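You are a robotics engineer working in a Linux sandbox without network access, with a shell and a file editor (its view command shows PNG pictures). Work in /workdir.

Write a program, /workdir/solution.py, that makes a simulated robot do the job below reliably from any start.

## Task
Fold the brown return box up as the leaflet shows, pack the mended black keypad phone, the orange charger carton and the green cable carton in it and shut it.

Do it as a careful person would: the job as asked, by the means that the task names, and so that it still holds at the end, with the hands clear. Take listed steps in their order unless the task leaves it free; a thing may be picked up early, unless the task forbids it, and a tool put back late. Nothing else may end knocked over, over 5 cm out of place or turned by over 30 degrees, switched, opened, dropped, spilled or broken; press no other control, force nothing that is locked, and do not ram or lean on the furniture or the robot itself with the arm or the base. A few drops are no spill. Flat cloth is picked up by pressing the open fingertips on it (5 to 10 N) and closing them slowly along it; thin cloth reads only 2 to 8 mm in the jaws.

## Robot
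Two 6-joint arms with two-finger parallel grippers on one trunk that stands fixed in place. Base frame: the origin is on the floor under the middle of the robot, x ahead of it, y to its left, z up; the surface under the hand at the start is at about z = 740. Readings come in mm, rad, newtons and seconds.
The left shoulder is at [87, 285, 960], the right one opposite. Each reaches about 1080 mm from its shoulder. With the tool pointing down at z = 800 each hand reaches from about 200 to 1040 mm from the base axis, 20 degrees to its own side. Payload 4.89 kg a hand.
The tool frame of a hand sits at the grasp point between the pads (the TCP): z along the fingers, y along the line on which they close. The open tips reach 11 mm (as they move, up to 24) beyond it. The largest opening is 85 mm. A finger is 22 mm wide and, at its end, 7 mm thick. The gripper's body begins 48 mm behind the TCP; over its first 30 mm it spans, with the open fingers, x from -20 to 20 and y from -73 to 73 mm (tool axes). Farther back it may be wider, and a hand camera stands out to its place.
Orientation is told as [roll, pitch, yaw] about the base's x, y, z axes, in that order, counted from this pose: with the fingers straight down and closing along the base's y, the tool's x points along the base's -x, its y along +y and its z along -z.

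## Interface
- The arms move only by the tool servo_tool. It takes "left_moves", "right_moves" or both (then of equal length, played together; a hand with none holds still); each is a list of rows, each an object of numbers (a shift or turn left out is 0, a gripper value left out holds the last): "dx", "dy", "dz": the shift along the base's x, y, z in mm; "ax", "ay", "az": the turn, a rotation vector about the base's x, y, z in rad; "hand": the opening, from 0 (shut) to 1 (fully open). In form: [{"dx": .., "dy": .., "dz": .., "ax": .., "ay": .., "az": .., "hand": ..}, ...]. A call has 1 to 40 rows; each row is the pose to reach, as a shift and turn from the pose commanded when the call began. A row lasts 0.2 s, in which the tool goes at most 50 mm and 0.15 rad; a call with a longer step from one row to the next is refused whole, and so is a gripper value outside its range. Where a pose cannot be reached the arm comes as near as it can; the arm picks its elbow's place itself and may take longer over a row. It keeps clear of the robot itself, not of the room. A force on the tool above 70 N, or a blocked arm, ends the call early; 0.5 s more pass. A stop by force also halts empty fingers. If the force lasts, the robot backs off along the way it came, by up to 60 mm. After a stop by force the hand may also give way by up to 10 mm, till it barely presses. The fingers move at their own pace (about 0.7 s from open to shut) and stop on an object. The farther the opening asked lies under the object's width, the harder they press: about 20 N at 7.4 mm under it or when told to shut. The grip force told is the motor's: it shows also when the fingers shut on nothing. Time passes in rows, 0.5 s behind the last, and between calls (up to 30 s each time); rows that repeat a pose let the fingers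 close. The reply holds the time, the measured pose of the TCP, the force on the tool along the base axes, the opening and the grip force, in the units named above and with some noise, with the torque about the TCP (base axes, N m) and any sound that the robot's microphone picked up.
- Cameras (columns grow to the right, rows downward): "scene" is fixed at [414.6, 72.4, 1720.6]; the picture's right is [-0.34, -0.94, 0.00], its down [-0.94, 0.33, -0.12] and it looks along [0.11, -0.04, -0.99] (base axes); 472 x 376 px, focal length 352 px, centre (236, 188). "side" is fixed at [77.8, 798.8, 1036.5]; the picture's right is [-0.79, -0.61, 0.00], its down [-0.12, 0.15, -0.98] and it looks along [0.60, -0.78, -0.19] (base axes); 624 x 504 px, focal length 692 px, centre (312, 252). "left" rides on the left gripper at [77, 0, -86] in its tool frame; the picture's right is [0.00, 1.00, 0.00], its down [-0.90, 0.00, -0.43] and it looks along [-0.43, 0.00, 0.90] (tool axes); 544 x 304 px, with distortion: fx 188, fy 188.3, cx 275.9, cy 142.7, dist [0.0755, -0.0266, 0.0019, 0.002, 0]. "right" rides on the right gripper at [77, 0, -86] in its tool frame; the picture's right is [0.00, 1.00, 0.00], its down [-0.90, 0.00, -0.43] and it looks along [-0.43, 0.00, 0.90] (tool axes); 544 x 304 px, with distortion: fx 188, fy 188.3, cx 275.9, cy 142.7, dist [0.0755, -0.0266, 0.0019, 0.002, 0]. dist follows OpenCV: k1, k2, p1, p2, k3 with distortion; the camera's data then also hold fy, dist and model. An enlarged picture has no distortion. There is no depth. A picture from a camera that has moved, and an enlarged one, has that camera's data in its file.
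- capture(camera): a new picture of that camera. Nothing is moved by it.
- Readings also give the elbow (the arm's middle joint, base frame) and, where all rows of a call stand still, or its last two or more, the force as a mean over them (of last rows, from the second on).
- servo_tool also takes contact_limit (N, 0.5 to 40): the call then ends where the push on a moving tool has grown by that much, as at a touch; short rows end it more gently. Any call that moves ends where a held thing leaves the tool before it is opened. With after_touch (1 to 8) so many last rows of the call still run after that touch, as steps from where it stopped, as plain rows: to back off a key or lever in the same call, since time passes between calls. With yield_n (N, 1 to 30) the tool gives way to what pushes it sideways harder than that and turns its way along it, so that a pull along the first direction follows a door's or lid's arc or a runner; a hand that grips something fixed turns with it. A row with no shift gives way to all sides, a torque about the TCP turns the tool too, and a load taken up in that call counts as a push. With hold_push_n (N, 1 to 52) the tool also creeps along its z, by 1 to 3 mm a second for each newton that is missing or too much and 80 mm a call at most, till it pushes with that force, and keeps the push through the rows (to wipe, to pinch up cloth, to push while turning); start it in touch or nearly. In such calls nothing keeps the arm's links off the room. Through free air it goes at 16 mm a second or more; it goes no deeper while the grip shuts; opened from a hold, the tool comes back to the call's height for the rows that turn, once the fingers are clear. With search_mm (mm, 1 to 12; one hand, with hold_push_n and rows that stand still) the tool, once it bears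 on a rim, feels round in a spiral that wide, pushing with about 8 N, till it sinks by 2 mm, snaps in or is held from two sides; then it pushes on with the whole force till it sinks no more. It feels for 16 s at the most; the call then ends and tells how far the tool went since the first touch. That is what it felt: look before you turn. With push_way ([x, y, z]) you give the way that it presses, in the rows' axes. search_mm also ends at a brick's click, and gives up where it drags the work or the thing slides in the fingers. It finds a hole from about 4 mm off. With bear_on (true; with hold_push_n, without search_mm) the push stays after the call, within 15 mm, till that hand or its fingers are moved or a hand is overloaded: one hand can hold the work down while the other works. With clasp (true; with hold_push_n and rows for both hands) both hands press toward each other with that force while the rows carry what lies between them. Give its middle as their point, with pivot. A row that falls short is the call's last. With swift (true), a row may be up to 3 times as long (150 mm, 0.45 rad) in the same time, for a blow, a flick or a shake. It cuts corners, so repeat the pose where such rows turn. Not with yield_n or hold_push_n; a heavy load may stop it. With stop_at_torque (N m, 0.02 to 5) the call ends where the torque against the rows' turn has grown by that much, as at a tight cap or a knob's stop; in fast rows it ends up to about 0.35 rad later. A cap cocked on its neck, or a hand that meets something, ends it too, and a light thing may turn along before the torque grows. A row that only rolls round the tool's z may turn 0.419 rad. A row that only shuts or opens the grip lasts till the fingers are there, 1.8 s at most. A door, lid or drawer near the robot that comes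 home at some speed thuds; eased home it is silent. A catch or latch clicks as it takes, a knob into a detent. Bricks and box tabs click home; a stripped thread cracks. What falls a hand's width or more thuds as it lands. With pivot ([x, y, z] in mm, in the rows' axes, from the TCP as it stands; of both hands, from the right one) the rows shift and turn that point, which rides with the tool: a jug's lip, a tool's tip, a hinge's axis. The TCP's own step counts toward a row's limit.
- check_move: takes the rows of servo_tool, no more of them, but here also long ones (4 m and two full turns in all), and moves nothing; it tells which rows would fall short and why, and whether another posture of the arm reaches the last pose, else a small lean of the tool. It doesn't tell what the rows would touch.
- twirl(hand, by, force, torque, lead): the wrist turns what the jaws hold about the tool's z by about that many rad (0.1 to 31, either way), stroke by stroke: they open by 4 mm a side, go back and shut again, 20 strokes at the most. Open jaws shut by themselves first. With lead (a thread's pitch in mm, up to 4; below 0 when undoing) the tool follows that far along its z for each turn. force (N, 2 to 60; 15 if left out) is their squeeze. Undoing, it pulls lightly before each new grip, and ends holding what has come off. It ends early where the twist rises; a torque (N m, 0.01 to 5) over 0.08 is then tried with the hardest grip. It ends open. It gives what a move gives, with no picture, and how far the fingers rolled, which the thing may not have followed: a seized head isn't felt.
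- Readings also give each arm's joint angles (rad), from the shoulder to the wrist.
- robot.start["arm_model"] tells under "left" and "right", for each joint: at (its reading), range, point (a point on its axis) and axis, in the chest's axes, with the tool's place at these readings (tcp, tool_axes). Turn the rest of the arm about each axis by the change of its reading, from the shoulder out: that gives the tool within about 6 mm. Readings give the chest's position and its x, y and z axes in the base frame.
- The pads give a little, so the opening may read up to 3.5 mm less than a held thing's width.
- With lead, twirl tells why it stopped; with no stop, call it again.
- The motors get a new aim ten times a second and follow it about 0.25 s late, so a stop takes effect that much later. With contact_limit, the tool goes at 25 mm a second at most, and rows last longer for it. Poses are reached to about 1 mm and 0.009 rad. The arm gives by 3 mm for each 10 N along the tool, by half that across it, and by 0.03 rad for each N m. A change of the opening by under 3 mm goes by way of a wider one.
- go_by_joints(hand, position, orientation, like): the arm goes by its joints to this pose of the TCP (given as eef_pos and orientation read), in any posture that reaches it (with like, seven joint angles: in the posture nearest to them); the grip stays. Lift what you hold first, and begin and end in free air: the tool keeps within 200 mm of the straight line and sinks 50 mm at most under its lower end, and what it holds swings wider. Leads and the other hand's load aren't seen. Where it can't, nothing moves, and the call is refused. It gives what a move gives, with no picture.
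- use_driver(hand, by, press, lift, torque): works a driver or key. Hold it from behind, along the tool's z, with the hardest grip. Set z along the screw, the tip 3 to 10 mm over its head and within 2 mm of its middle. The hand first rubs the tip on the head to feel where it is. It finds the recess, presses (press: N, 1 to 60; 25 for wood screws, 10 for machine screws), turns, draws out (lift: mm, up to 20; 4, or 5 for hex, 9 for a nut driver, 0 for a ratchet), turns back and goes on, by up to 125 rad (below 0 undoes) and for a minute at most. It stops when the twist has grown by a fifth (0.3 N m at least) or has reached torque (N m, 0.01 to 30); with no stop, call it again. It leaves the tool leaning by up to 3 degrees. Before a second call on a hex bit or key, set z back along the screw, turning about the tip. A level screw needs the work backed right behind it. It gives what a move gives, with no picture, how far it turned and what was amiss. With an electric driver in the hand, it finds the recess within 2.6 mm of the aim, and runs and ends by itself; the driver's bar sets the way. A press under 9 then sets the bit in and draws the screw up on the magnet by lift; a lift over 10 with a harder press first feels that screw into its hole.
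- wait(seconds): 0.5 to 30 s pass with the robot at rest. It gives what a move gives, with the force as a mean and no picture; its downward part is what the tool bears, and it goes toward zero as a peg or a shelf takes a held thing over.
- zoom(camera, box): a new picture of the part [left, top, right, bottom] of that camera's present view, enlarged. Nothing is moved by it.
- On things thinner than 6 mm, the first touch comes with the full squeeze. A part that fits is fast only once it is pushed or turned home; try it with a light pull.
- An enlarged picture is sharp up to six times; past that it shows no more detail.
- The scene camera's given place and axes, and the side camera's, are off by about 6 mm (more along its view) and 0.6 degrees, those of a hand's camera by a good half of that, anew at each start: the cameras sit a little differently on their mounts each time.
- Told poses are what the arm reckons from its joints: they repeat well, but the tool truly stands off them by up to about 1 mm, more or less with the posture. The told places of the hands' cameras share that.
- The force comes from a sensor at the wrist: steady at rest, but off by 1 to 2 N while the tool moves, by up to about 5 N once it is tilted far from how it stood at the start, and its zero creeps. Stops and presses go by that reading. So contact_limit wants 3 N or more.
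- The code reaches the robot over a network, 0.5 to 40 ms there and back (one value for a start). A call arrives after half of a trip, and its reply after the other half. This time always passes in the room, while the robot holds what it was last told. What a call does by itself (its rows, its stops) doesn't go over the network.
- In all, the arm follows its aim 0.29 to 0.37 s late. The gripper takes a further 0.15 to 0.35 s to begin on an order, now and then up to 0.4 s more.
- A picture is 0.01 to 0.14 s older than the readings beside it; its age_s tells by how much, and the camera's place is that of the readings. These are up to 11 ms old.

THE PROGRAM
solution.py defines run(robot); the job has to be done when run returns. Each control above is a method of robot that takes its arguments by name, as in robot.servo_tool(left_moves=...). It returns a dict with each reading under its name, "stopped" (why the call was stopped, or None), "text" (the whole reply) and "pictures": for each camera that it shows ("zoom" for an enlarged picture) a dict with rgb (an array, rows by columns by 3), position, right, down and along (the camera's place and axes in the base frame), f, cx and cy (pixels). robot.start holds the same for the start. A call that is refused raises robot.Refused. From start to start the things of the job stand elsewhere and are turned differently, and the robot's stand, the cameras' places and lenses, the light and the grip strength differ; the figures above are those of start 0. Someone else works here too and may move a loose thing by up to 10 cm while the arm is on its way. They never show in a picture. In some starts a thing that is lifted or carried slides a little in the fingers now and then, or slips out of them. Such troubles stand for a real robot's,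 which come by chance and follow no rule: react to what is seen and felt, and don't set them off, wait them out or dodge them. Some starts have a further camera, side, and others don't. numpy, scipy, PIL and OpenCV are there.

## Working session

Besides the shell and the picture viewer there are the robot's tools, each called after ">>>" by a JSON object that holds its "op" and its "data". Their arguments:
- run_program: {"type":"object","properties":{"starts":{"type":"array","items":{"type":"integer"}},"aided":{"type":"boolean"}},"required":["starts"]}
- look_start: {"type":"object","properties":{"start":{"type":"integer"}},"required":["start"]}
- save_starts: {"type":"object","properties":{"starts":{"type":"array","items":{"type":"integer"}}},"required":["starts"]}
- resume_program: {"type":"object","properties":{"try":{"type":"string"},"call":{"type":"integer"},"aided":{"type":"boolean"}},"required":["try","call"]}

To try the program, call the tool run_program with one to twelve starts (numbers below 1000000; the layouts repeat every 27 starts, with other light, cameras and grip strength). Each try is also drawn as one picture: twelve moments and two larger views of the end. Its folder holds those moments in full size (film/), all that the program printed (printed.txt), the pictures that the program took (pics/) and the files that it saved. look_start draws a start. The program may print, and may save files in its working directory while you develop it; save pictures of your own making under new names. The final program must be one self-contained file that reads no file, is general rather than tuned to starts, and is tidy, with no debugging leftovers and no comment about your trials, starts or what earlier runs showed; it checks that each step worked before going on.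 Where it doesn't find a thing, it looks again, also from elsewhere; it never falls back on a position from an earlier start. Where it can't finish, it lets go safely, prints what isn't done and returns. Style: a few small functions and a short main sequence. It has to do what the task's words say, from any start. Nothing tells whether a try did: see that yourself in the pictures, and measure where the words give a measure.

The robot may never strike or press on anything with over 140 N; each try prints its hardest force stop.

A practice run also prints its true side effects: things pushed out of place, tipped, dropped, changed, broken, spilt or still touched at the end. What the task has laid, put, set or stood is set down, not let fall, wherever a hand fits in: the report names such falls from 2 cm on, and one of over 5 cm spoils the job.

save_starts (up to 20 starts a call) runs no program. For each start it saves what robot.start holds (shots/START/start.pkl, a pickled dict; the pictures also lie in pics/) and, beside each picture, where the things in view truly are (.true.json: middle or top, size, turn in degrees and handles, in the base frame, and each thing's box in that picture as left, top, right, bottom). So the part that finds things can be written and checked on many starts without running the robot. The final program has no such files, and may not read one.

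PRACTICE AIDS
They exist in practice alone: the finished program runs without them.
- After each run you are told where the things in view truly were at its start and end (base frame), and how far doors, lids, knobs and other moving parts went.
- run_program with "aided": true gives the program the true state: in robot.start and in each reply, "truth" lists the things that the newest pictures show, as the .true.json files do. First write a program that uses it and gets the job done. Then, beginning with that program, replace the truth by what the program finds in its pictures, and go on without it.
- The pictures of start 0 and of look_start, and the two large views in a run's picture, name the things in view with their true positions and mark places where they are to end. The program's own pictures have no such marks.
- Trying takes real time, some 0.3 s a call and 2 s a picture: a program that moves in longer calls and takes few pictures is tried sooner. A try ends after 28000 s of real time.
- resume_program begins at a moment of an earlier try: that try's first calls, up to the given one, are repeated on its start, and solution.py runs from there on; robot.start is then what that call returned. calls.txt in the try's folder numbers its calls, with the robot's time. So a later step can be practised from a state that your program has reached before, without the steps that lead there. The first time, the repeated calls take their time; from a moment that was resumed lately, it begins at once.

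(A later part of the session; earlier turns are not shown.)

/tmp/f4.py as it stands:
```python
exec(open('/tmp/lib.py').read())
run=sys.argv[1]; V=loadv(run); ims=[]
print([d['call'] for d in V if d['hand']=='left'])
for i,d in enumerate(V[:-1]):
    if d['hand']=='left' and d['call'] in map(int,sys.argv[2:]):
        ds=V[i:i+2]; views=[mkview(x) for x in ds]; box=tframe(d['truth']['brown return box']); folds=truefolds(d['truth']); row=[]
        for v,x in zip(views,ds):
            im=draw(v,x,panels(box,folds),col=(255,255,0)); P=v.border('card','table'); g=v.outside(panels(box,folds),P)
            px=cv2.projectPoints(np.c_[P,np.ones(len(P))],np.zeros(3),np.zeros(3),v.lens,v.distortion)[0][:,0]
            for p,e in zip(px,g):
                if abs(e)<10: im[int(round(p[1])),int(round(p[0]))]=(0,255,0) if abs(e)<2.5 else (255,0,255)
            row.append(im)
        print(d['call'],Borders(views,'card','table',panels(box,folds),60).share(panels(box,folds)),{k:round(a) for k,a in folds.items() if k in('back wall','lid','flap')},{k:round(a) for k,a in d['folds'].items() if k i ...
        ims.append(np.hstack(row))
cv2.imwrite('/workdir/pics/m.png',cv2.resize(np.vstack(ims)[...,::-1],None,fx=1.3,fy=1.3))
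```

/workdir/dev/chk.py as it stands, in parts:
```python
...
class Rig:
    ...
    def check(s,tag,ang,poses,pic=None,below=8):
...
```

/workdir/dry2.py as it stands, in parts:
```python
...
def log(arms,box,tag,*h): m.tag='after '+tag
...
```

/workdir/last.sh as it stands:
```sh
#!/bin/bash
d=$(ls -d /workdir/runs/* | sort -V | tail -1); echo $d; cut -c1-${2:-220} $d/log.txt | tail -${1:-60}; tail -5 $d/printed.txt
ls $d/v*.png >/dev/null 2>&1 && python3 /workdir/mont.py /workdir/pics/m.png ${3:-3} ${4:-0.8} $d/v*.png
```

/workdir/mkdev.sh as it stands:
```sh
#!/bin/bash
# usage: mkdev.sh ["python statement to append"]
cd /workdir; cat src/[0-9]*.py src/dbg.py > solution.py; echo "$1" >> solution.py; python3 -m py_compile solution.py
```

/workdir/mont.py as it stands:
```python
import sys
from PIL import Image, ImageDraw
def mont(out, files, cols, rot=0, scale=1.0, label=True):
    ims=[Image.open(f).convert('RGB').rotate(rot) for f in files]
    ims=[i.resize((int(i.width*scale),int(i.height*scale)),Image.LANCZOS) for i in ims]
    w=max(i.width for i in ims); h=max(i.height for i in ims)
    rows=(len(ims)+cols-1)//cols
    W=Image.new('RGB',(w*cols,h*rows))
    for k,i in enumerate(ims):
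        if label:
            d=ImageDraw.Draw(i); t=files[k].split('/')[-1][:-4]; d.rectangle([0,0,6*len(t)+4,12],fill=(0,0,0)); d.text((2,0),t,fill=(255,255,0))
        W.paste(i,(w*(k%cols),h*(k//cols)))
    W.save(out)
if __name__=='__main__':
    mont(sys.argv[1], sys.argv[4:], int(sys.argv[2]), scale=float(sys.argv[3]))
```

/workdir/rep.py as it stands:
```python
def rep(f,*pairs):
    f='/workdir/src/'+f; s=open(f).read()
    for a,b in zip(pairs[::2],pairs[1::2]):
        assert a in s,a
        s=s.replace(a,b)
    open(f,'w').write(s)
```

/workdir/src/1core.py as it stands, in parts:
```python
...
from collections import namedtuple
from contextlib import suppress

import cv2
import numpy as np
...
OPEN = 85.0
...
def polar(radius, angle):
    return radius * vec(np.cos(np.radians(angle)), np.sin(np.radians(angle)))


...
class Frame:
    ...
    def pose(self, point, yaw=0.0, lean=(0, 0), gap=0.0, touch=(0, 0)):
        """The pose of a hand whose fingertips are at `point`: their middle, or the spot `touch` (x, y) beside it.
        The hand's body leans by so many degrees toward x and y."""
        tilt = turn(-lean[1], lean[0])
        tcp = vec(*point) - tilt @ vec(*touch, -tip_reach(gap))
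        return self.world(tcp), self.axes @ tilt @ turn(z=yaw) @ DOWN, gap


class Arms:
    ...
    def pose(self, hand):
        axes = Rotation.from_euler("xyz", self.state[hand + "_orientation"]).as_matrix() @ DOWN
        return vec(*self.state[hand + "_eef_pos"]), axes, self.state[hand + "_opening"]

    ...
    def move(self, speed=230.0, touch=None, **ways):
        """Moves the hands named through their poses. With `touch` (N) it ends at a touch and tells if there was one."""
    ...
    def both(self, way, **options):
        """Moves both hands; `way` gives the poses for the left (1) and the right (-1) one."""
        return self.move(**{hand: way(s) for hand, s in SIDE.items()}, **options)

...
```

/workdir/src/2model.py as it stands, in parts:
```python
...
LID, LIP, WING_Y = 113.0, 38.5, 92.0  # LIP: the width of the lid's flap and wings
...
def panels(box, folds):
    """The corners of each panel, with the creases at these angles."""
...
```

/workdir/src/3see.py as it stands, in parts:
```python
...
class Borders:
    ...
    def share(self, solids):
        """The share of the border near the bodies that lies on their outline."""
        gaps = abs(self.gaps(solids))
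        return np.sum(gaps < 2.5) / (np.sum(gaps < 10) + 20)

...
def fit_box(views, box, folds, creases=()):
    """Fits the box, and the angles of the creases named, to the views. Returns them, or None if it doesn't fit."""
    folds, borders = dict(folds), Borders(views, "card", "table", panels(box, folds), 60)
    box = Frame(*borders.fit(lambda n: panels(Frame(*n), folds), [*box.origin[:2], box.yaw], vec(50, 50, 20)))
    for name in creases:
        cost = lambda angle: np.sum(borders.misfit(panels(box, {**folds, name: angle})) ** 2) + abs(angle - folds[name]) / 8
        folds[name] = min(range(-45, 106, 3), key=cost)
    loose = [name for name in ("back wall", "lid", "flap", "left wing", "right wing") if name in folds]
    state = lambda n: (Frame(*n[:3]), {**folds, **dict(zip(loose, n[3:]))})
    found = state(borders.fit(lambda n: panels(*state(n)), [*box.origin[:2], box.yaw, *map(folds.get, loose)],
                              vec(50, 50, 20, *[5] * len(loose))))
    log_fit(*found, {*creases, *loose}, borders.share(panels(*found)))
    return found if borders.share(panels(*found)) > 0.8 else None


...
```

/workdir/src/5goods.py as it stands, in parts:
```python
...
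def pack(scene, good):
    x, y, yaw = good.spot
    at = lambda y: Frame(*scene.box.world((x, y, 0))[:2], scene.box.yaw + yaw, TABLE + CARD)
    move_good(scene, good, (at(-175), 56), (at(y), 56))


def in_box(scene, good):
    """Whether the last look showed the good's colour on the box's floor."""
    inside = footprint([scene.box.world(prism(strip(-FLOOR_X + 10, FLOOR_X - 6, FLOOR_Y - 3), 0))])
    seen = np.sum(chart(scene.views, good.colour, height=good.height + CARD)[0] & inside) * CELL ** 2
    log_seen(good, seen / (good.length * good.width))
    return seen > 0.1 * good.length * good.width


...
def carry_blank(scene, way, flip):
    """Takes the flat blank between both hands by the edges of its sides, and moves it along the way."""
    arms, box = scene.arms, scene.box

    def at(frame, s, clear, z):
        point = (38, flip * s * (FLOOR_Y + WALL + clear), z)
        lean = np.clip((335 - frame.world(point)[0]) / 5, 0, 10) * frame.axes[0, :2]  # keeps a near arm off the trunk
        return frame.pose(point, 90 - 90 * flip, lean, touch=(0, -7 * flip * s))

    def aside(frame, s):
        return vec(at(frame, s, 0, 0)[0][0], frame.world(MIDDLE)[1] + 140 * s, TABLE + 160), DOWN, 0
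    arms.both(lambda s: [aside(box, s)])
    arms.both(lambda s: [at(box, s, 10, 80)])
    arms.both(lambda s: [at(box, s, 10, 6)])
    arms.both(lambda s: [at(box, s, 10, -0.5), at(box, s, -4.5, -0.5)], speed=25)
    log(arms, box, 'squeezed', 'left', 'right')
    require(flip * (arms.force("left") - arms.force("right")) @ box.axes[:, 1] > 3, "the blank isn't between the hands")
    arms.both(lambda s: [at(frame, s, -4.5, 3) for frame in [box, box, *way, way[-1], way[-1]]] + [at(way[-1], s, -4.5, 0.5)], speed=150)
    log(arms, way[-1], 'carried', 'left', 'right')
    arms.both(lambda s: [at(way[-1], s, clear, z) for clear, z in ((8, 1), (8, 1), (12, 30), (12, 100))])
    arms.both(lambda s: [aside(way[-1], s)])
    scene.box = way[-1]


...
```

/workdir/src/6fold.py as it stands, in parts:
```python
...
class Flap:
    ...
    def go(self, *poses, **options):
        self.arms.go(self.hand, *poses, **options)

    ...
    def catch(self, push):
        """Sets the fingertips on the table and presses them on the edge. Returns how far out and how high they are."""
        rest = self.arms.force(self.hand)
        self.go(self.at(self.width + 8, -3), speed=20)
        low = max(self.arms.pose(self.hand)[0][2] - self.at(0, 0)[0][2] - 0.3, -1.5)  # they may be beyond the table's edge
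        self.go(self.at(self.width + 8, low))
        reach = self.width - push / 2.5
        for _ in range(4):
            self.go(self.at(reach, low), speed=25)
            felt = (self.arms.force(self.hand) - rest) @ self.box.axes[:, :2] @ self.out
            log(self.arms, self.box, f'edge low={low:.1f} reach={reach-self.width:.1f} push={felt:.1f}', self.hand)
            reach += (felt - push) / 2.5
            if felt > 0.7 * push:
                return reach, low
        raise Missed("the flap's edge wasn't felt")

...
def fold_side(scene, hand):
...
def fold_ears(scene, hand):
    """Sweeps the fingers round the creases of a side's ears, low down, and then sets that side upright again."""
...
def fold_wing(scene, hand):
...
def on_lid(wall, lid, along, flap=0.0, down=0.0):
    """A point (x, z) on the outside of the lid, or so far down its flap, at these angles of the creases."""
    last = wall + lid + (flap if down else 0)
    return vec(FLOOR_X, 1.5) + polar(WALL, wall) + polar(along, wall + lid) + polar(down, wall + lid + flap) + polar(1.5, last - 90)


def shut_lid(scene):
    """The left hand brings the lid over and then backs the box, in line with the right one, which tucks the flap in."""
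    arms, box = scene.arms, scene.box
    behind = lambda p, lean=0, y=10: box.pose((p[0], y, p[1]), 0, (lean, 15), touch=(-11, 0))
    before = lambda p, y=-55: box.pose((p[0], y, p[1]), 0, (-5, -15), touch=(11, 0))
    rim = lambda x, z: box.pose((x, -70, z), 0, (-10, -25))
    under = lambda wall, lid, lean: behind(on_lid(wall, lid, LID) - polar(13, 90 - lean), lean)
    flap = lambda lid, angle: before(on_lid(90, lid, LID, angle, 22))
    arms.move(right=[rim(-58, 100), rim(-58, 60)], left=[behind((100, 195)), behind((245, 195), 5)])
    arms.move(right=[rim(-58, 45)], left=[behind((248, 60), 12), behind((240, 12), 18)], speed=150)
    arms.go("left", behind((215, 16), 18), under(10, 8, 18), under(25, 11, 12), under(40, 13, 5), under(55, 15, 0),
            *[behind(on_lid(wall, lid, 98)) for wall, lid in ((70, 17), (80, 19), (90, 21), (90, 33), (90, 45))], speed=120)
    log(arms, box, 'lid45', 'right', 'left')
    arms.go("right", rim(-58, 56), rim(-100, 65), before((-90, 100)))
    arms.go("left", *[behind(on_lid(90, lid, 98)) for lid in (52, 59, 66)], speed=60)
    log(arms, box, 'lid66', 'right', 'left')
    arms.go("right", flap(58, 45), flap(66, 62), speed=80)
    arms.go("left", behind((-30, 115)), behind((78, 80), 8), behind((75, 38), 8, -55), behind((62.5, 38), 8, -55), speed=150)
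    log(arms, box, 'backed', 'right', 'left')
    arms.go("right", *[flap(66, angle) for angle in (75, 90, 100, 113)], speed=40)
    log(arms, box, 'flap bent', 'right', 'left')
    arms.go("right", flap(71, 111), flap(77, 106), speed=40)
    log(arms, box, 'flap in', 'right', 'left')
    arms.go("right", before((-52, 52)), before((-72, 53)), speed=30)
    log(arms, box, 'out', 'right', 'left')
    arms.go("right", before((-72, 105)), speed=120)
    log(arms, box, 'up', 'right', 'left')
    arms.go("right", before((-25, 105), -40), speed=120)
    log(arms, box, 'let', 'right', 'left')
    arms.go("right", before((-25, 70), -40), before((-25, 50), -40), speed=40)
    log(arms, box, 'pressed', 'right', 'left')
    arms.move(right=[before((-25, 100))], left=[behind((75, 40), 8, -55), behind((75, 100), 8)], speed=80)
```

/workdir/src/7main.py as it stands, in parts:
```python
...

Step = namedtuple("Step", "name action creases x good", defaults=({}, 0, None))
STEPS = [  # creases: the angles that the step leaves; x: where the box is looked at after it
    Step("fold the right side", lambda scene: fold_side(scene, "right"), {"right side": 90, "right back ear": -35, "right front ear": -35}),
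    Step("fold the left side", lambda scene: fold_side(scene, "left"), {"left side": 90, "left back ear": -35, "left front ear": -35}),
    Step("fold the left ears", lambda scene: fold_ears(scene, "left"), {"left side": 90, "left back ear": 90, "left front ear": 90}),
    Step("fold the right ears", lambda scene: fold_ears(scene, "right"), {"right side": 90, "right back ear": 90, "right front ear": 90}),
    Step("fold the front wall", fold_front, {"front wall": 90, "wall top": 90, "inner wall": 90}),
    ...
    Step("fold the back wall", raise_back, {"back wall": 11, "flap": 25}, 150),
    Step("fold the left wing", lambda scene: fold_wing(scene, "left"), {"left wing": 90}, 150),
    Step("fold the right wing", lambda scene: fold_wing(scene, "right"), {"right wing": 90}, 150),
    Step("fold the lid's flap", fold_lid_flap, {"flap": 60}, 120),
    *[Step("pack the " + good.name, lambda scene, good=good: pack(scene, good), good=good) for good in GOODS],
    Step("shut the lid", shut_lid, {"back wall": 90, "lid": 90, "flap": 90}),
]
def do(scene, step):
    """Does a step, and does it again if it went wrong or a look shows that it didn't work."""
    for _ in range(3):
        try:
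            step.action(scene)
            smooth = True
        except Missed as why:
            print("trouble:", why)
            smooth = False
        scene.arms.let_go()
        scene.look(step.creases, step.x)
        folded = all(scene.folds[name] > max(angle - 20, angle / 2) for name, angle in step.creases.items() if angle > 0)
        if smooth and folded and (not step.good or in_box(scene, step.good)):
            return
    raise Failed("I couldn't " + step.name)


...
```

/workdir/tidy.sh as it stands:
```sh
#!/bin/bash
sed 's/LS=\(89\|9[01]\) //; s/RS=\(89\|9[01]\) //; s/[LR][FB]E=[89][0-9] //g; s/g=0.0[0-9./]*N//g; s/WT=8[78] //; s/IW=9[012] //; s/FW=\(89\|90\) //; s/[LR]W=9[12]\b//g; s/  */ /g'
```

```bash
cd /workdir && python3 /tmp/f4.py 051_start24 298 279; cat dry2.py | head -80
```

```text
[4, 8, 12, 16, 20, 31, 49, 67, 84, 101, 127, 138, 151, 163, 181, 199, 211, 226, 239, 246, 250, 265, 280, 298, 316, 334]
298 0.9630996309963099 {'back wall': 87, 'lid': 94, 'flap': 85} {'flap': 59, 'back wall': 13, 'left wing': 100, 'right wing': 96}
import sys,json,builtins,os,glob,pickle
sys.path.insert(0,'/workdir/dev'); os.chdir('/tmp')
from mock import *
for f in sorted(glob.glob('/workdir/src/[0-9]*.py')): exec(open(f).read())
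np.set_printoptions(precision=0,suppress=True,linewidth=200)
NAMES={'phone':'mended black keypad phone','charger carton':'orange charger carton','cable carton':'green cable carton'}
n=int(sys.argv[1]); verbose='v' in sys.argv[2:]; only='lay' in sys.argv[2:]
T={}
for ff in glob.glob(f'/workdir/shots/{n}/pics/*.true.json'): T.update({t['name']:t for t in json.load(open(ff))['things']})
tf=lambda t: Frame(*t['centre'][:2],wrapped(t['yaw']+90))
m=Mock(n,None,verbose)
def log(arms,box,tag,*h): m.tag='after '+tag
def require(*a): pass
Flap.catch=lambda s,p:(s.go(s.at(s.width-p/2.5,0)),(s.width-p/2.5,0))[1]
def in_box(*a): return True
Arms.force=lambda s,h: vec(0,0,0)
_move=Arms.move
Arms.move=lambda s,speed=230.,touch=None,**w:_move(s,25 if touch else speed,None,**w)
def survey(self):
    self.visit((530,30),WIDE); self.box=tf(T['brown return box']); self.visit(self.box.world(MIDDLE),CLOSE)
    f=[x for x in glob.glob(f'/workdir/runs/*_start{n}/views.pkl') if '/03' in x and '/038' not in x or os.path.exists(x[:-9]+'state0.pkl')]
    if f:
        F=open(sorted(f)[-1],'rb'); V=pickle.load(F)
        if isinstance(V,dict): V=[V]+[pickle.load(F) for _ in range(3)]
        else: V=V[:2]+V[4:6]
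        self.map_table([View(v['pic'],self.cameras[v['hand']],OPEN) for v in V])
    else:
        xf,yl={20:(325,420),23:(228,420),24:(325,250),21:(375,220),25:(228,320),16:(228,370),26:(276,270),11:(325,220),4:(324,380),13:(324,270),15:(375,420),22:(324,320)}[n]
        self.corners=vec(xf,yl-580),vec(xf+720,yl); self.leaflet=cells_between((xf+490,yl-500),(xf+720,yl-80))
    self.goods={g:tf(T[NAMES[g.name]]) for g in GOODS}
    P=MAP[self.leaflet]; hull=cv2.convexHull(P[:,:2].astype(np.float32))
    def extra(A):
        A=A[A[:,2]-A[:,3]<740+265]
        if not len(A): return 1e9,''
        d=np.array([-cv2.pointPolygonTest(hull,(float(a[0]-0.73*(a[2]-740)),float(a[1])),True)*0.81-a[3] for a in A[::2]]); return d.min(),A[::2][d.argmin(),:3]
    m.extra=extra
    w=self.work_place(); print(n,'table',*self.corners,'work',w.origin[:2],'x-xf',w.origin[0]-self.corners[0][0],'tray',self.work_place(130,38).origin[0]-self.corners[0][0],'yaw',round(self.box.yaw))
Scene.survey=survey
Scene.pictures=lambda s,*h:[s.arms.wait(0.5)]
def look(self,creases=(),x=48): self.visit(self.box.world((x,0,0)),CLOSE[:1]); self.folds.update(creases)
Scene.look=look
def find_good(v,good,a,b): return S.goods[good]
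_carry=carry_blank
def carry_blank(scene,way,flip): _carry(scene,way,flip); S.box=way[-1]; print('  carry',flip,way[0].origin[:2],way[0].yaw,'->',way[-1].origin[:2],way[-1].yaw)
_mg=move_good
def move_good(scene,good,*way):
    goal,h=way[-1]
    if h<50: print('  park',good.name,scene.goods[good].origin[:2],'->',goal.origin[:2],goal.yaw)
    _pose=Arms.pose; Arms.pose=lambda s,hh:(*_pose(s,hh)[:2],span(good)); _mg(scene,good,*way); Arms.pose=_pose
_sq=square_tray
def sq(scene): _sq(scene); scene.box=scene.work_place(130,38)
STEPS=[s._replace(action=sq) if s.action is _sq else s for s in STEPS]
REC=[]
_steps=Mock.servo_tool
def rec(s,**k):
    c0=dict(s.cmd); mv={h:k.get(h+'_moves') for h in SIDE}; n=len(mv['left'] or mv['right'])
    for i in sorted({*range(2,n,3),n-1}):
        REC.append((s.tag+f' c{s.calls}',{h:c0[h] if not r else (c0[h][0]+[r[i][a] for a in('dx','dy','dz')],Rotation.from_rotvec([r[i][a] for a in('ax','ay','az')]).as_matrix()@c0[h][1]) for h,r in mv.items()}))
    return _steps(s,**k)
Mock.servo_tool=rec
S=Scene(m); S.survey(); lay_out(S); t0=m.t
if not only:
    for step in STEPS:
        m.tag=step.name
        if verbose: print('==',step.name)
        do(S,step)
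print('  time',round(t0),round(m.t),'calls',m.calls,'worst gap',round(m.worst[0]),m.worst[1])
pickle.dump(REC,open(f'/workdir/dev/rec{n}.pkl','wb'))
```

View /workdir/pics/m.png

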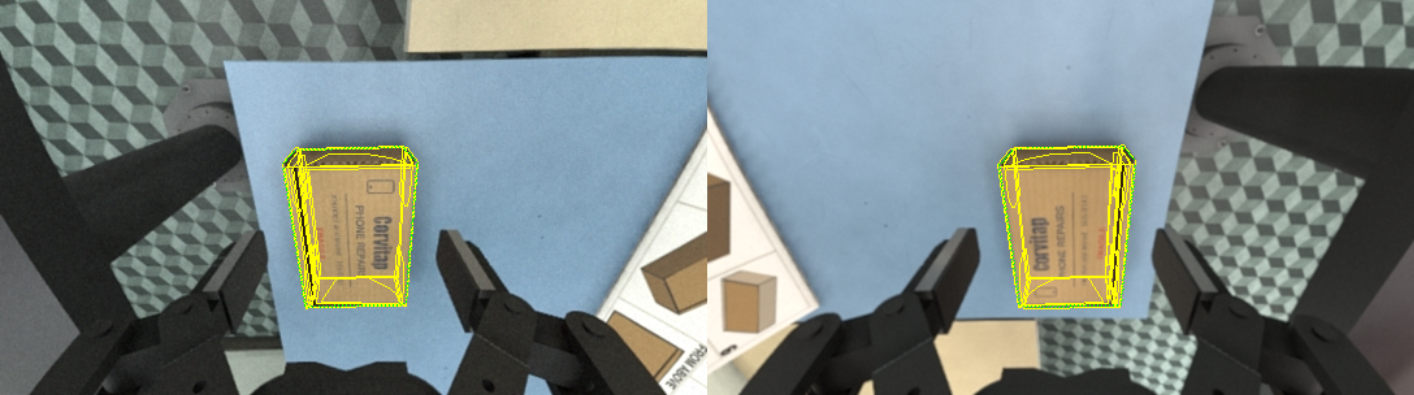

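```bash
cd /workdir && python3 - <<'E'
from rep import rep
s=open('src/6fold.py').read()
i=s.index('def shut_lid')
s=s[:i]+'''def shut_lid(scene):
    """The left hand brings the lid over. Then one of its fingers backs the box and the other presses the lid down,
    while the right hand tucks the flap in."""
    arms, box = scene.arms, scene.box
    behind = lambda p, lean=0: box.pose((p[0], 10, p[1]), 0, (lean, 15), touch=(-11, 0))
    before = lambda p: box.pose((p[0], -55, p[1]), 0, (-5, -15), touch=(11, 0))
    astride = lambda lean, x=62.5, z=42: box.pose((x, -40, z), -90, (lean, 3), OPEN, touch=(OPEN / 2, 0))
    rim = lambda x, z: box.pose((x, -70, z), 0, (-10, -25))
    under = lambda wall, lid, lean: behind(on_lid(wall, lid, LID) - polar(13, 90 - lean), lean)
    flap = lambda lid, angle: before(on_lid(90, lid, LID, angle, 22))
    arms.move(right=[rim(-58, 100), rim(-58, 60)], left=[behind((100, 195)), behind((245, 195), 5)])
    arms.move(right=[rim(-58, 45)], left=[behind((248, 60), 12), behind((240, 12), 18)], speed=150)
    arms.go("left", behind((215, 16), 18), under(10, 8, 18), under(25, 11, 12), under(40, 13, 5), under(55, 15, 0),
            *[behind(on_lid(wall, lid, 98)) for wall, lid in ((70, 17), (80, 19), (90, 21), (90, 33), (90, 45))], speed=120)
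    log(arms, box, 'lid45', 'right', 'left')
    arms.go("right", rim(-58, 56), rim(-100, 65), before((-90, 100)))
    arms.go("left", *[behind(on_lid(90, lid, 98)) for lid in (52, 59, 66)], speed=60)
    log(arms, box, 'lid66', 'right', 'left')
    arms.go("right", flap(58, 45), flap(66, 62), speed=80)
    arms.go("left", behind((-25, 115)), behind((50, 120), 10), astride(31, 80, 85), speed=150)
    arms.go("left", astride(31, 78, 44), astride(31), speed=80)
    log(arms, box, 'backed', 'right', 'left')
    arms.go("right", *[flap(66, angle) for angle in (75, 90, 100, 113)], speed=40)
    log(arms, box, 'flap bent', 'right', 'left')
    arms.move(right=[flap(71, 111), flap(77, 106)], left=[astride(18)], speed=30)
    log(arms, box, 'flap in', 'right', 'left')
    arms.move(right=[before((-72, 54))], left=[astride(12)], speed=30)
    log(arms, box, 'out', 'right', 'left')
    arms.move(right=[before((-90, 110))], left=[astride(12, 70, 32)], speed=80)
    log(arms, box, 'pressed', 'right', 'left')
'''
open('src/6fold.py','w').write(s)
rep('6fold.py','''        self.go(self.at(self.width + 8, -3), speed=20)
''','''        self.go(self.at(self.width + 8, 2), self.at(self.width + 8, -3), speed=6)
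''')
rep('5goods.py','''    arms.both(lambda s: [at(box, s, 10, 6)])
    arms.both(lambda s: [at(box, s, 10, -0.5), at(box, s, -4.5, -0.5)], speed=25)
''','''    arms.both(lambda s: [at(box, s, 10, 6)])
    arms.both(lambda s: [at(box, s, 10, -0.5)], speed=6)
    arms.both(lambda s: [at(box, s, -4.5, -0.5)], speed=25)
''')
rep('6fold.py','self.go(self.at(self.width + 8, 2), self.at(self.width + 8, -3), speed=6)','self.go(self.at(self.width + 8, -3), speed=6)')
rep('7main.py','"name action creases x good", defaults=({}, 0, None))','"name action creases x check", defaults=({}, 0, lambda scene: True))',
'''lambda scene, good=good: pack(scene, good), good=good) for''','''partial(pack, good=good), check=partial(in_box, good=good)) for''',
'''{"back wall": 90, "lid": 90, "flap": 90}),''','''{"back wall": 90, "lid": 90}, check=lambda scene: scene.folds["back wall"] + scene.folds["lid"] > 172),''',
'(not step.good or in_box(scene, step.good))','step.check(scene)',
'lambda scene: fold_side(scene, "right")','partial(fold_side, hand="right")','lambda scene: fold_side(scene, "left")','partial(fold_side, hand="left")',
'lambda scene: fold_ears(scene, "right")','partial(fold_ears, hand="right")','lambda scene: fold_ears(scene, "left")','partial(fold_ears, hand="left")',
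'lambda scene: fold_wing(scene, "right")','partial(fold_wing, hand="right")','lambda scene: fold_wing(scene, "left")','partial(fold_wing, hand="left")')
rep('1core.py','from contextlib import suppress\n','from contextlib import suppress\nfrom functools import partial\n')
rep('3see.py','''    return found if borders.share(panels(*found)) > 0.8 else None''','''    return found if borders.share(panels(*found)) > 0.85 else None''')
E
./mkdev.sh "RESUME=('051_start8',14)"; python3 dry2.py 8 v | tail -22 | cut -c1-200
```

```text
146 t=276.2 after over 163         lr n= 3 gap=  60 low= 144 lim=1.22 j=[(2, 1.22), (2, 1.37)] err=0 ex=157 [692. 104. 871.]
== fold the lid's flap
147 t=279.6 fold the lid's flap    lr n=12 gap=  40 low= 113 lim=1.14 j=[(2, 1.14), (2, 1.19)] err=0 ex=73 [769.  87. 834.]
148 t=281.5 fold the lid's flap    r  n= 7 gap=  44 low=  16 lim=1.14 j=[(2, 1.14), (1, 1.17)] err=0 ex=117 [659.  10. 735.]
149 t=282.4 after hold             l  n= 2 gap=  47 low=  35 lim=1.05 j=[(1, 1.05), (1, 1.17)] err=0 ex=25 [769.  87. 750.]
150 t=284.5 after hold             l  n= 8 gap=  28 low=  36 lim=1.17 j=[(1, 1.18), (1, 1.17)] err=0 ex=31 [762.  87. 750.]
151 t=285.2 after hold             l  n= 1 gap=  28 low=  60 lim=1.17 j=[(1, 1.19), (1, 1.17)] err=0 ex=85 [710.  87. 774.]
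152 t=285.9 after over 110         l  n= 1 gap=  29 low=  58 lim=1.17 j=[(1, 1.19), (1, 1.17)] err=0 ex=88 [706.  87. 772.]
153 t=287.6 after over 120         l  n= 6 gap=  28 low=  60 lim=1.17 j=[(1, 1.17), (1, 1.17)] err=0 ex=60 [746.  87. 780.]
154 t=288.9 after over 120         r  n= 4 gap=  39 low=  40 lim=1.17 j=[(1, 1.17), (2, 1.19)] err=0 ex=131 [659.  10. 759.]
155 t=291.8 after over 120         lr n=12 gap=  30 low= 138 lim=1.14 j=[(2, 1.14), (2, 1.28)] err=0 ex=99 [753. 133. 853.]
== pack the phone
156 t=295.2 pack the phone         lr n=12 gap= 113 low= 128 lim=0.65 j=[(2, 0.81), (2, 0.65)] err=0 ex=246 [627. 176. 922.]
157 t=296.6 pack the phone         r  n= 2 gap= 389 low=  68 lim=0.60 j=[(2, 0.81), (2, 0.6)] err=0 ex=329 [ 470. -160.  782.]
158 t=298.5 pack the phone         r  n= 7 gap= 390 low=  36 lim=0.59 j=[(2, 0.81), (2, 0.59)] err=0 ex=311 [ 470. -160.  750.]
159 t=299.2 pack the phone         r  n= 1 gap= 391 low=  31 lim=0.59 j=[(2, 0.81), (2, 0.59)] err=0 ex=313 [ 470. -173.  749.]
160 t=300.1 after gripped          r  n= 2 gap= 389 low=  47 lim=0.60 j=[(2, 0.81), (2, 0.6)] err=0 ex=322 [ 470. -173.  765.]
161 t=304.4 after gripped          r  n=19 gap= 125 low=  66 lim=0.81 j=[(2, 0.81), (2, 1.22)] err=0 ex=252 [528.  72. 805.]
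162 t=307.3 after gripped          r  n=12 gap= 125 low=  32 lim=0.81 j=[(2, 0.81), (2, 1.19)] err=0 ex=218 [528.  72. 747.]
163 t=308.0 after set down         r  n= 1 gap= 130 low=  35 lim=0.81 j=[(2, 0.81), (2, 1.19)] err=0 ex=213 [535.  72. 749.]
164 t=309.1 after set down         r  n= 3 gap= 125 low=  63 lim=0.81 j=[(2, 0.81), (2, 1.24)] err=0 ex=229 [535.  72. 777.]
165 t=310.4 after set down         lr n= 4 gap=  60 low= 146 lim=0.84 j=[(2, 0.84), (2, 0.99)] err=0 ex=273 [546.  41. 861.]Traceback (most recent call last):
  File "/workdir/dry2.py", line 66, in <module>
    do(S,step)
    ~~^^^^^^^^
  File "<string>", line 35, in do
  File "<string>", line 79, in in_box
IndexError: invalid index to scalar variable.
```

>>> {"op": "resume_program", "data": {"try": "051_start8", "call": 277, "aided": true}}

```text
start 8: the program ran to its end; ended at 481 s after 17 calls; force stops 0; side effects: none; picture: runs/053_start8/film.png
truly, at the start (base frame, mm): brown return box middle [627.0, 10.0, 741.0], turned -156.0 degrees; mended black keypad phone middle [471.0, -195.0, 748.0], turned -172.0 degrees; brown return box inside top [627.0, 9.0, 743.0], turned -156.0 degrees; orange charger carton middle [565.0, -313.0, 752.0], turned -147.0 degrees; green cable carton middle [684.0, -317.0, 749.0], turned 14.0 degrees; brown return box front wall middle [592.0, 89.0, 741.0], turned to -0.0 degrees (shut 90.0, open 0.0); brown return box wall top middle [582.0, 113.0, 741.0], turned to -0.0 degrees (shut 90.0, open 0.0); brown return box inner wall middle [571.0, 137.0, 741.0], turned to -0.0 degrees (shut 90.0, open 0.0); brown return box left front ear middle [701.0, 139.0, 741.0], turned to -0.0 degrees (shut 90.0, open 0.0); brown return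 box right front ear middle [482.0, 42.0, 741.0], turned to -0.0 degrees (shut 90.0, open 0.0); brown return box left side middle [737.0, 59.0, 741.0], turned to 0.0 degrees (shut 90.0, open 0.0); yellow polishing cloth middle [503.0, -522.0, 760.0], its own corners [[578.0, -471.0, 741.0], [560.0, -563.0, 743.0], [438.0, -597.0, 741.0], [525.0, -459.0, 750.0]], 24% lying open; brown return box right side middle [516.0, -38.0, 741.0], turned to 0.0 degrees (shut 90.0, open 0.0); brown return box back wall middle [661.0, -68.0, 741.0], turned to -0.0 degrees (shut 90.0, open 0.0); brown return box left back ear middle [770.0, -19.0, 741.0], turned to 0.0 degrees (shut 90.0, open 0.0); brown return box right lid wing middle [594.0, -187.0, 741.0], turned to 0.0 degrees (shut 90.0, open 0.0)
truly, at the end (base frame, mm): brown return box middle [477.0, 35.0, 741.0], turned -87.0 degrees; mended black keypad phone middle [500.0, 69.0, 751.0], turned 3.0 degrees; brown return box inside top [478.0, 35.0, 743.0], turned -87.0 degrees; orange charger carton middle [482.0, -15.0, 755.0], turned -87.0 degrees; green cable carton middle [451.0, 59.0, 752.0], turned 3.0 degrees; brown return box right lid wing middle [486.0, -56.0, 772.0], turned to 91.0 degrees (shut 90.0, open 0.0); brown return box left lid wing middle [476.0, 127.0, 772.0], turned to 91.0 degrees (shut 90.0, open 0.0); brown return box right side middle [482.0, -61.0, 765.0], turned to 90.3 degrees (shut 90.0, open 0.0); brown return box left side middle [472.0, 131.0, 765.0], turned to 90.3 degrees (shut 90.0, open 0.0); brown return box lid middle [484.0, 36.0, 789.0], turned to 92.3 degrees (shut 90.0, open 0.0); brown return box left back ear middle [531.0, 108.0, 765.0], turned to 89.4 degrees (shut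 90.0, open 0.0); brown return box right front ear middle [422.0, -35.0, 765.0], turned to 89.6 degrees (shut 90.0, open 0.0); brown return box right back ear middle [539.0, -32.0, 765.0], turned to 89.4 degrees (shut 90.0, open 0.0); brown return box left front ear middle [415.0, 99.0, 765.0], turned to 89.6 degrees (shut 90.0, open 0.0); brown return box wall top middle [418.0, 32.0, 789.0], turned to 88.5 degrees (shut 90.0, open 0.0); brown return box lid flap middle [426.0, 33.0, 770.0], turned to 87.2 degrees (shut 90.0, open 0.0)
truly, parts that move: brown return box front wall turns from 90 (shut) to 0 (open) degrees: -0 at the start, -0 to 90.6 on the way, 89.4 at the end; brown return box wall top turns from 90 (shut) to 0 (open) degrees: -0 at the start, -0 to 98.4 on the way, 88.5 at the end; brown return box inner wall turns from 90 (shut) to 0 (open) degrees: -0 at the start, -0.1 to 108.2 on the way, 90.6 at the end; brown return box left front ear turns from 90 (shut) to 0 (open) degrees: -0 at the start, -71.9 to 164.8 on the way, 89.6 at the end; brown return box right front ear turns from 90 (shut) to 0 (open) degrees: -0 at the start, -73.1 to 164.2 on the way, 89.6 at the end; brown return box left side turns from 90 (shut) to 0 (open) degrees: 0 at the start, 0 to 158.8 on the way, 90.3 at the end; brown return box right side turns from 90 (shut) to 0 (open) degrees: 0 at the start, 0 to 159.2 on the way, 90.3 at the end; brown return box back wall turns from 90 (shut) to 0 (open) degrees: -0 at the start, -0.2 to 90.5 on the way, 87.3 at the end
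```

```bash
cd /workdir && ./last.sh 40 230 | ./tidy.sh; sed -i 's/^def in_box(\*a): return True/STEPS=[s._replace(check=lambda sc:True) for s in STEPS]/' dry2.py; python3 dry2.py 8 v | tail -17 | cut -c1-200
```

```text
/workdir/runs/053_start8
== 14 shut the lid call 0 t 450 real 0
#3 t462 lid45: r e=[-0.3 -0.4 5.2] F=[-0.1 -1.6 14.1] l e=[0. 0.5 0.2] F=[1.1 0.4 0.9] | [ 0.8 -0.6] 0 0 BW=90 LID=45 FL=60 
#5 t464 lid66: r e=[-0.2 -0.5 -0.2] F=[ 1. -0.3 0.2] l e=[ 0.3 -0.2 0.4] F=[1.4 0.3 1.4] | [-4.2 0.5] 1 0 BW=90 LID=64 FL=60 
#8 t471 backed: r e=[-0.3 -0.2 0.5] F=[-0.1 0.2 0.8] l e=[ 0.1 -0.4 0. ] F=[1.2 1.1 1.6] g=85.3/0N | [-3.2 0.5] 1 0 BW=90 LID=65 FL=68 
#9 t472 flap bent: r e=[-1.1 -0.5 0.7] F=[-2.9 0.7 1.6] l e=[ 0.6 -0.1 -0.1] F=[3.6 0.9 0.3] g=85.3/0N | [-3.2 0.5] 1 0 BW=86 LID=70 FL=104 
#10 t474 flap in: r e=[-0.6 -0.3 0.3] F=[-2.1 0.2 1.2] l e=[1.1 0.3 0.5] F=[3.1 0.9 0.4] g=85.3/0N | [-2.2 0.5] 2 0 BW=88 LID=80 FL=100 
#11 t475 out: r e=[-0.4 0.2 -0.3] F=[ 0.8 0.2 -0.6] l e=[0.4 0. 0.8] F=[ 1.6 -0.4 2.1] g=85.3/0N | [-3.2 -0.5] 2 0 BW=88 LID=85 FL=93 
#12 t476 pressed: r e=[-0.1 -0.3 -0.1] F=[0.2 0.4 0. ] l e=[0.3 0.4 0.4] F=[0.4 1.3 1.5] g=85.3/0N | [-1.2 -0.6] 2 0 BW=87 LID=92 FL=87 
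 fit 0.96 [476. 35.8] 3.1 err [-1. 0.8] 0.1 tilt 0 BW=88(87) FL=61(87) LW=101(91) LID=91(92) RW=97(91)
done
end: calls 17 t 481.4 real 59
185 t=349.6 after set down         lr n=12 gap=  42 low= 134 lim=0.84 j=[(2, 0.84), (2, 0.99)] err=0 ex=317 [527. 136. 914.]
== shut the lid
186 t=353.8 shut the lid           lr n=16 gap=  61 low=  81 lim=0.50 j=[(2, 1.1), (2, 0.5)] err=0 ex=157 [744.  58. 936.]
187 t=355.7 shut the lid           lr n= 7 gap= 254 low=  31 lim=0.50 j=[(1, 0.97), (2, 0.5)] err=0 ex=53 [739.  57. 749.]
188 t=359.8 shut the lid           l  n=18 gap=  77 low=  33 lim=0.50 j=[(2, 0.82), (2, 0.5)] err=0 ex=64 [727.  57. 751.]
189 t=361.1 after lid45            r  n= 4 gap=  52 low=  77 lim=0.61 j=[(2, 0.82), (2, 0.61)] err=0 ex=343 [429. -33. 799.]
190 t=362.2 after lid45            l  n= 3 gap=  37 low= 116 lim=0.61 j=[(2, 0.75), (2, 0.61)] err=0 ex=314 [472.  58. 833.]
191 t=363.7 after lid66            r  n= 5 gap=  32 low= 106 lim=0.65 j=[(2, 0.75), (2, 0.65)] err=0 ex=364 [417.  -9. 827.]
192 t=367.4 after lid66            l  n=16 gap=  41 low= 104 lim=0.65 j=[(1, 1.27), (2, 0.65)] err=0 ex=222 [610.  41. 864.]
193 t=368.7 after lid66            l  n= 4 gap=  45 low=  61 lim=0.65 j=[(1, 1.25), (2, 0.65)] err=0 ex=201 [607.  12. 814.]
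194 t=370.0 after backed           r  n= 4 gap=  31 low=  97 lim=0.67 j=[(1, 1.25), (2, 0.67)] err=0 ex=346 [433.  -9. 817.]
195 t=371.3 after flap bent        lr n= 4 gap=  17 low=  64 lim=0.65 j=[(2, 1.22), (2, 0.65)] err=0 ex=218 [588.  12. 817.]
196 t=372.6 after flap in          lr n= 4 gap=  16 low=  68 lim=0.61 j=[(2, 1.14), (2, 0.61)] err=0 ex=230 [579.  12. 826.]
197 t=373.9 after out              lr n= 4 gap=  41 low=  58 lim=0.62 j=[(2, 1.16), (2, 0.62)] err=0 ex=218 [587.  12. 816.]
198 t=374.8 after pressed          l  n= 2 gap=  54 low=  88 lim=0.62 j=[(2, 1.2), (2, 0.62)] err=0 ex=235 [587.  12. 845.]
199 t=377.7 after pressed          lr n=12 gap=  26 low= 138 lim=0.84 j=[(2, 0.84), (2, 0.99)] err=0 ex=265 [577.  47. 896.]
  time 48 378 calls 199 worst gap 14 after front down
```

```bash
cd /workdir && ./mkdev.sh ""
```

```text
(no output)
```

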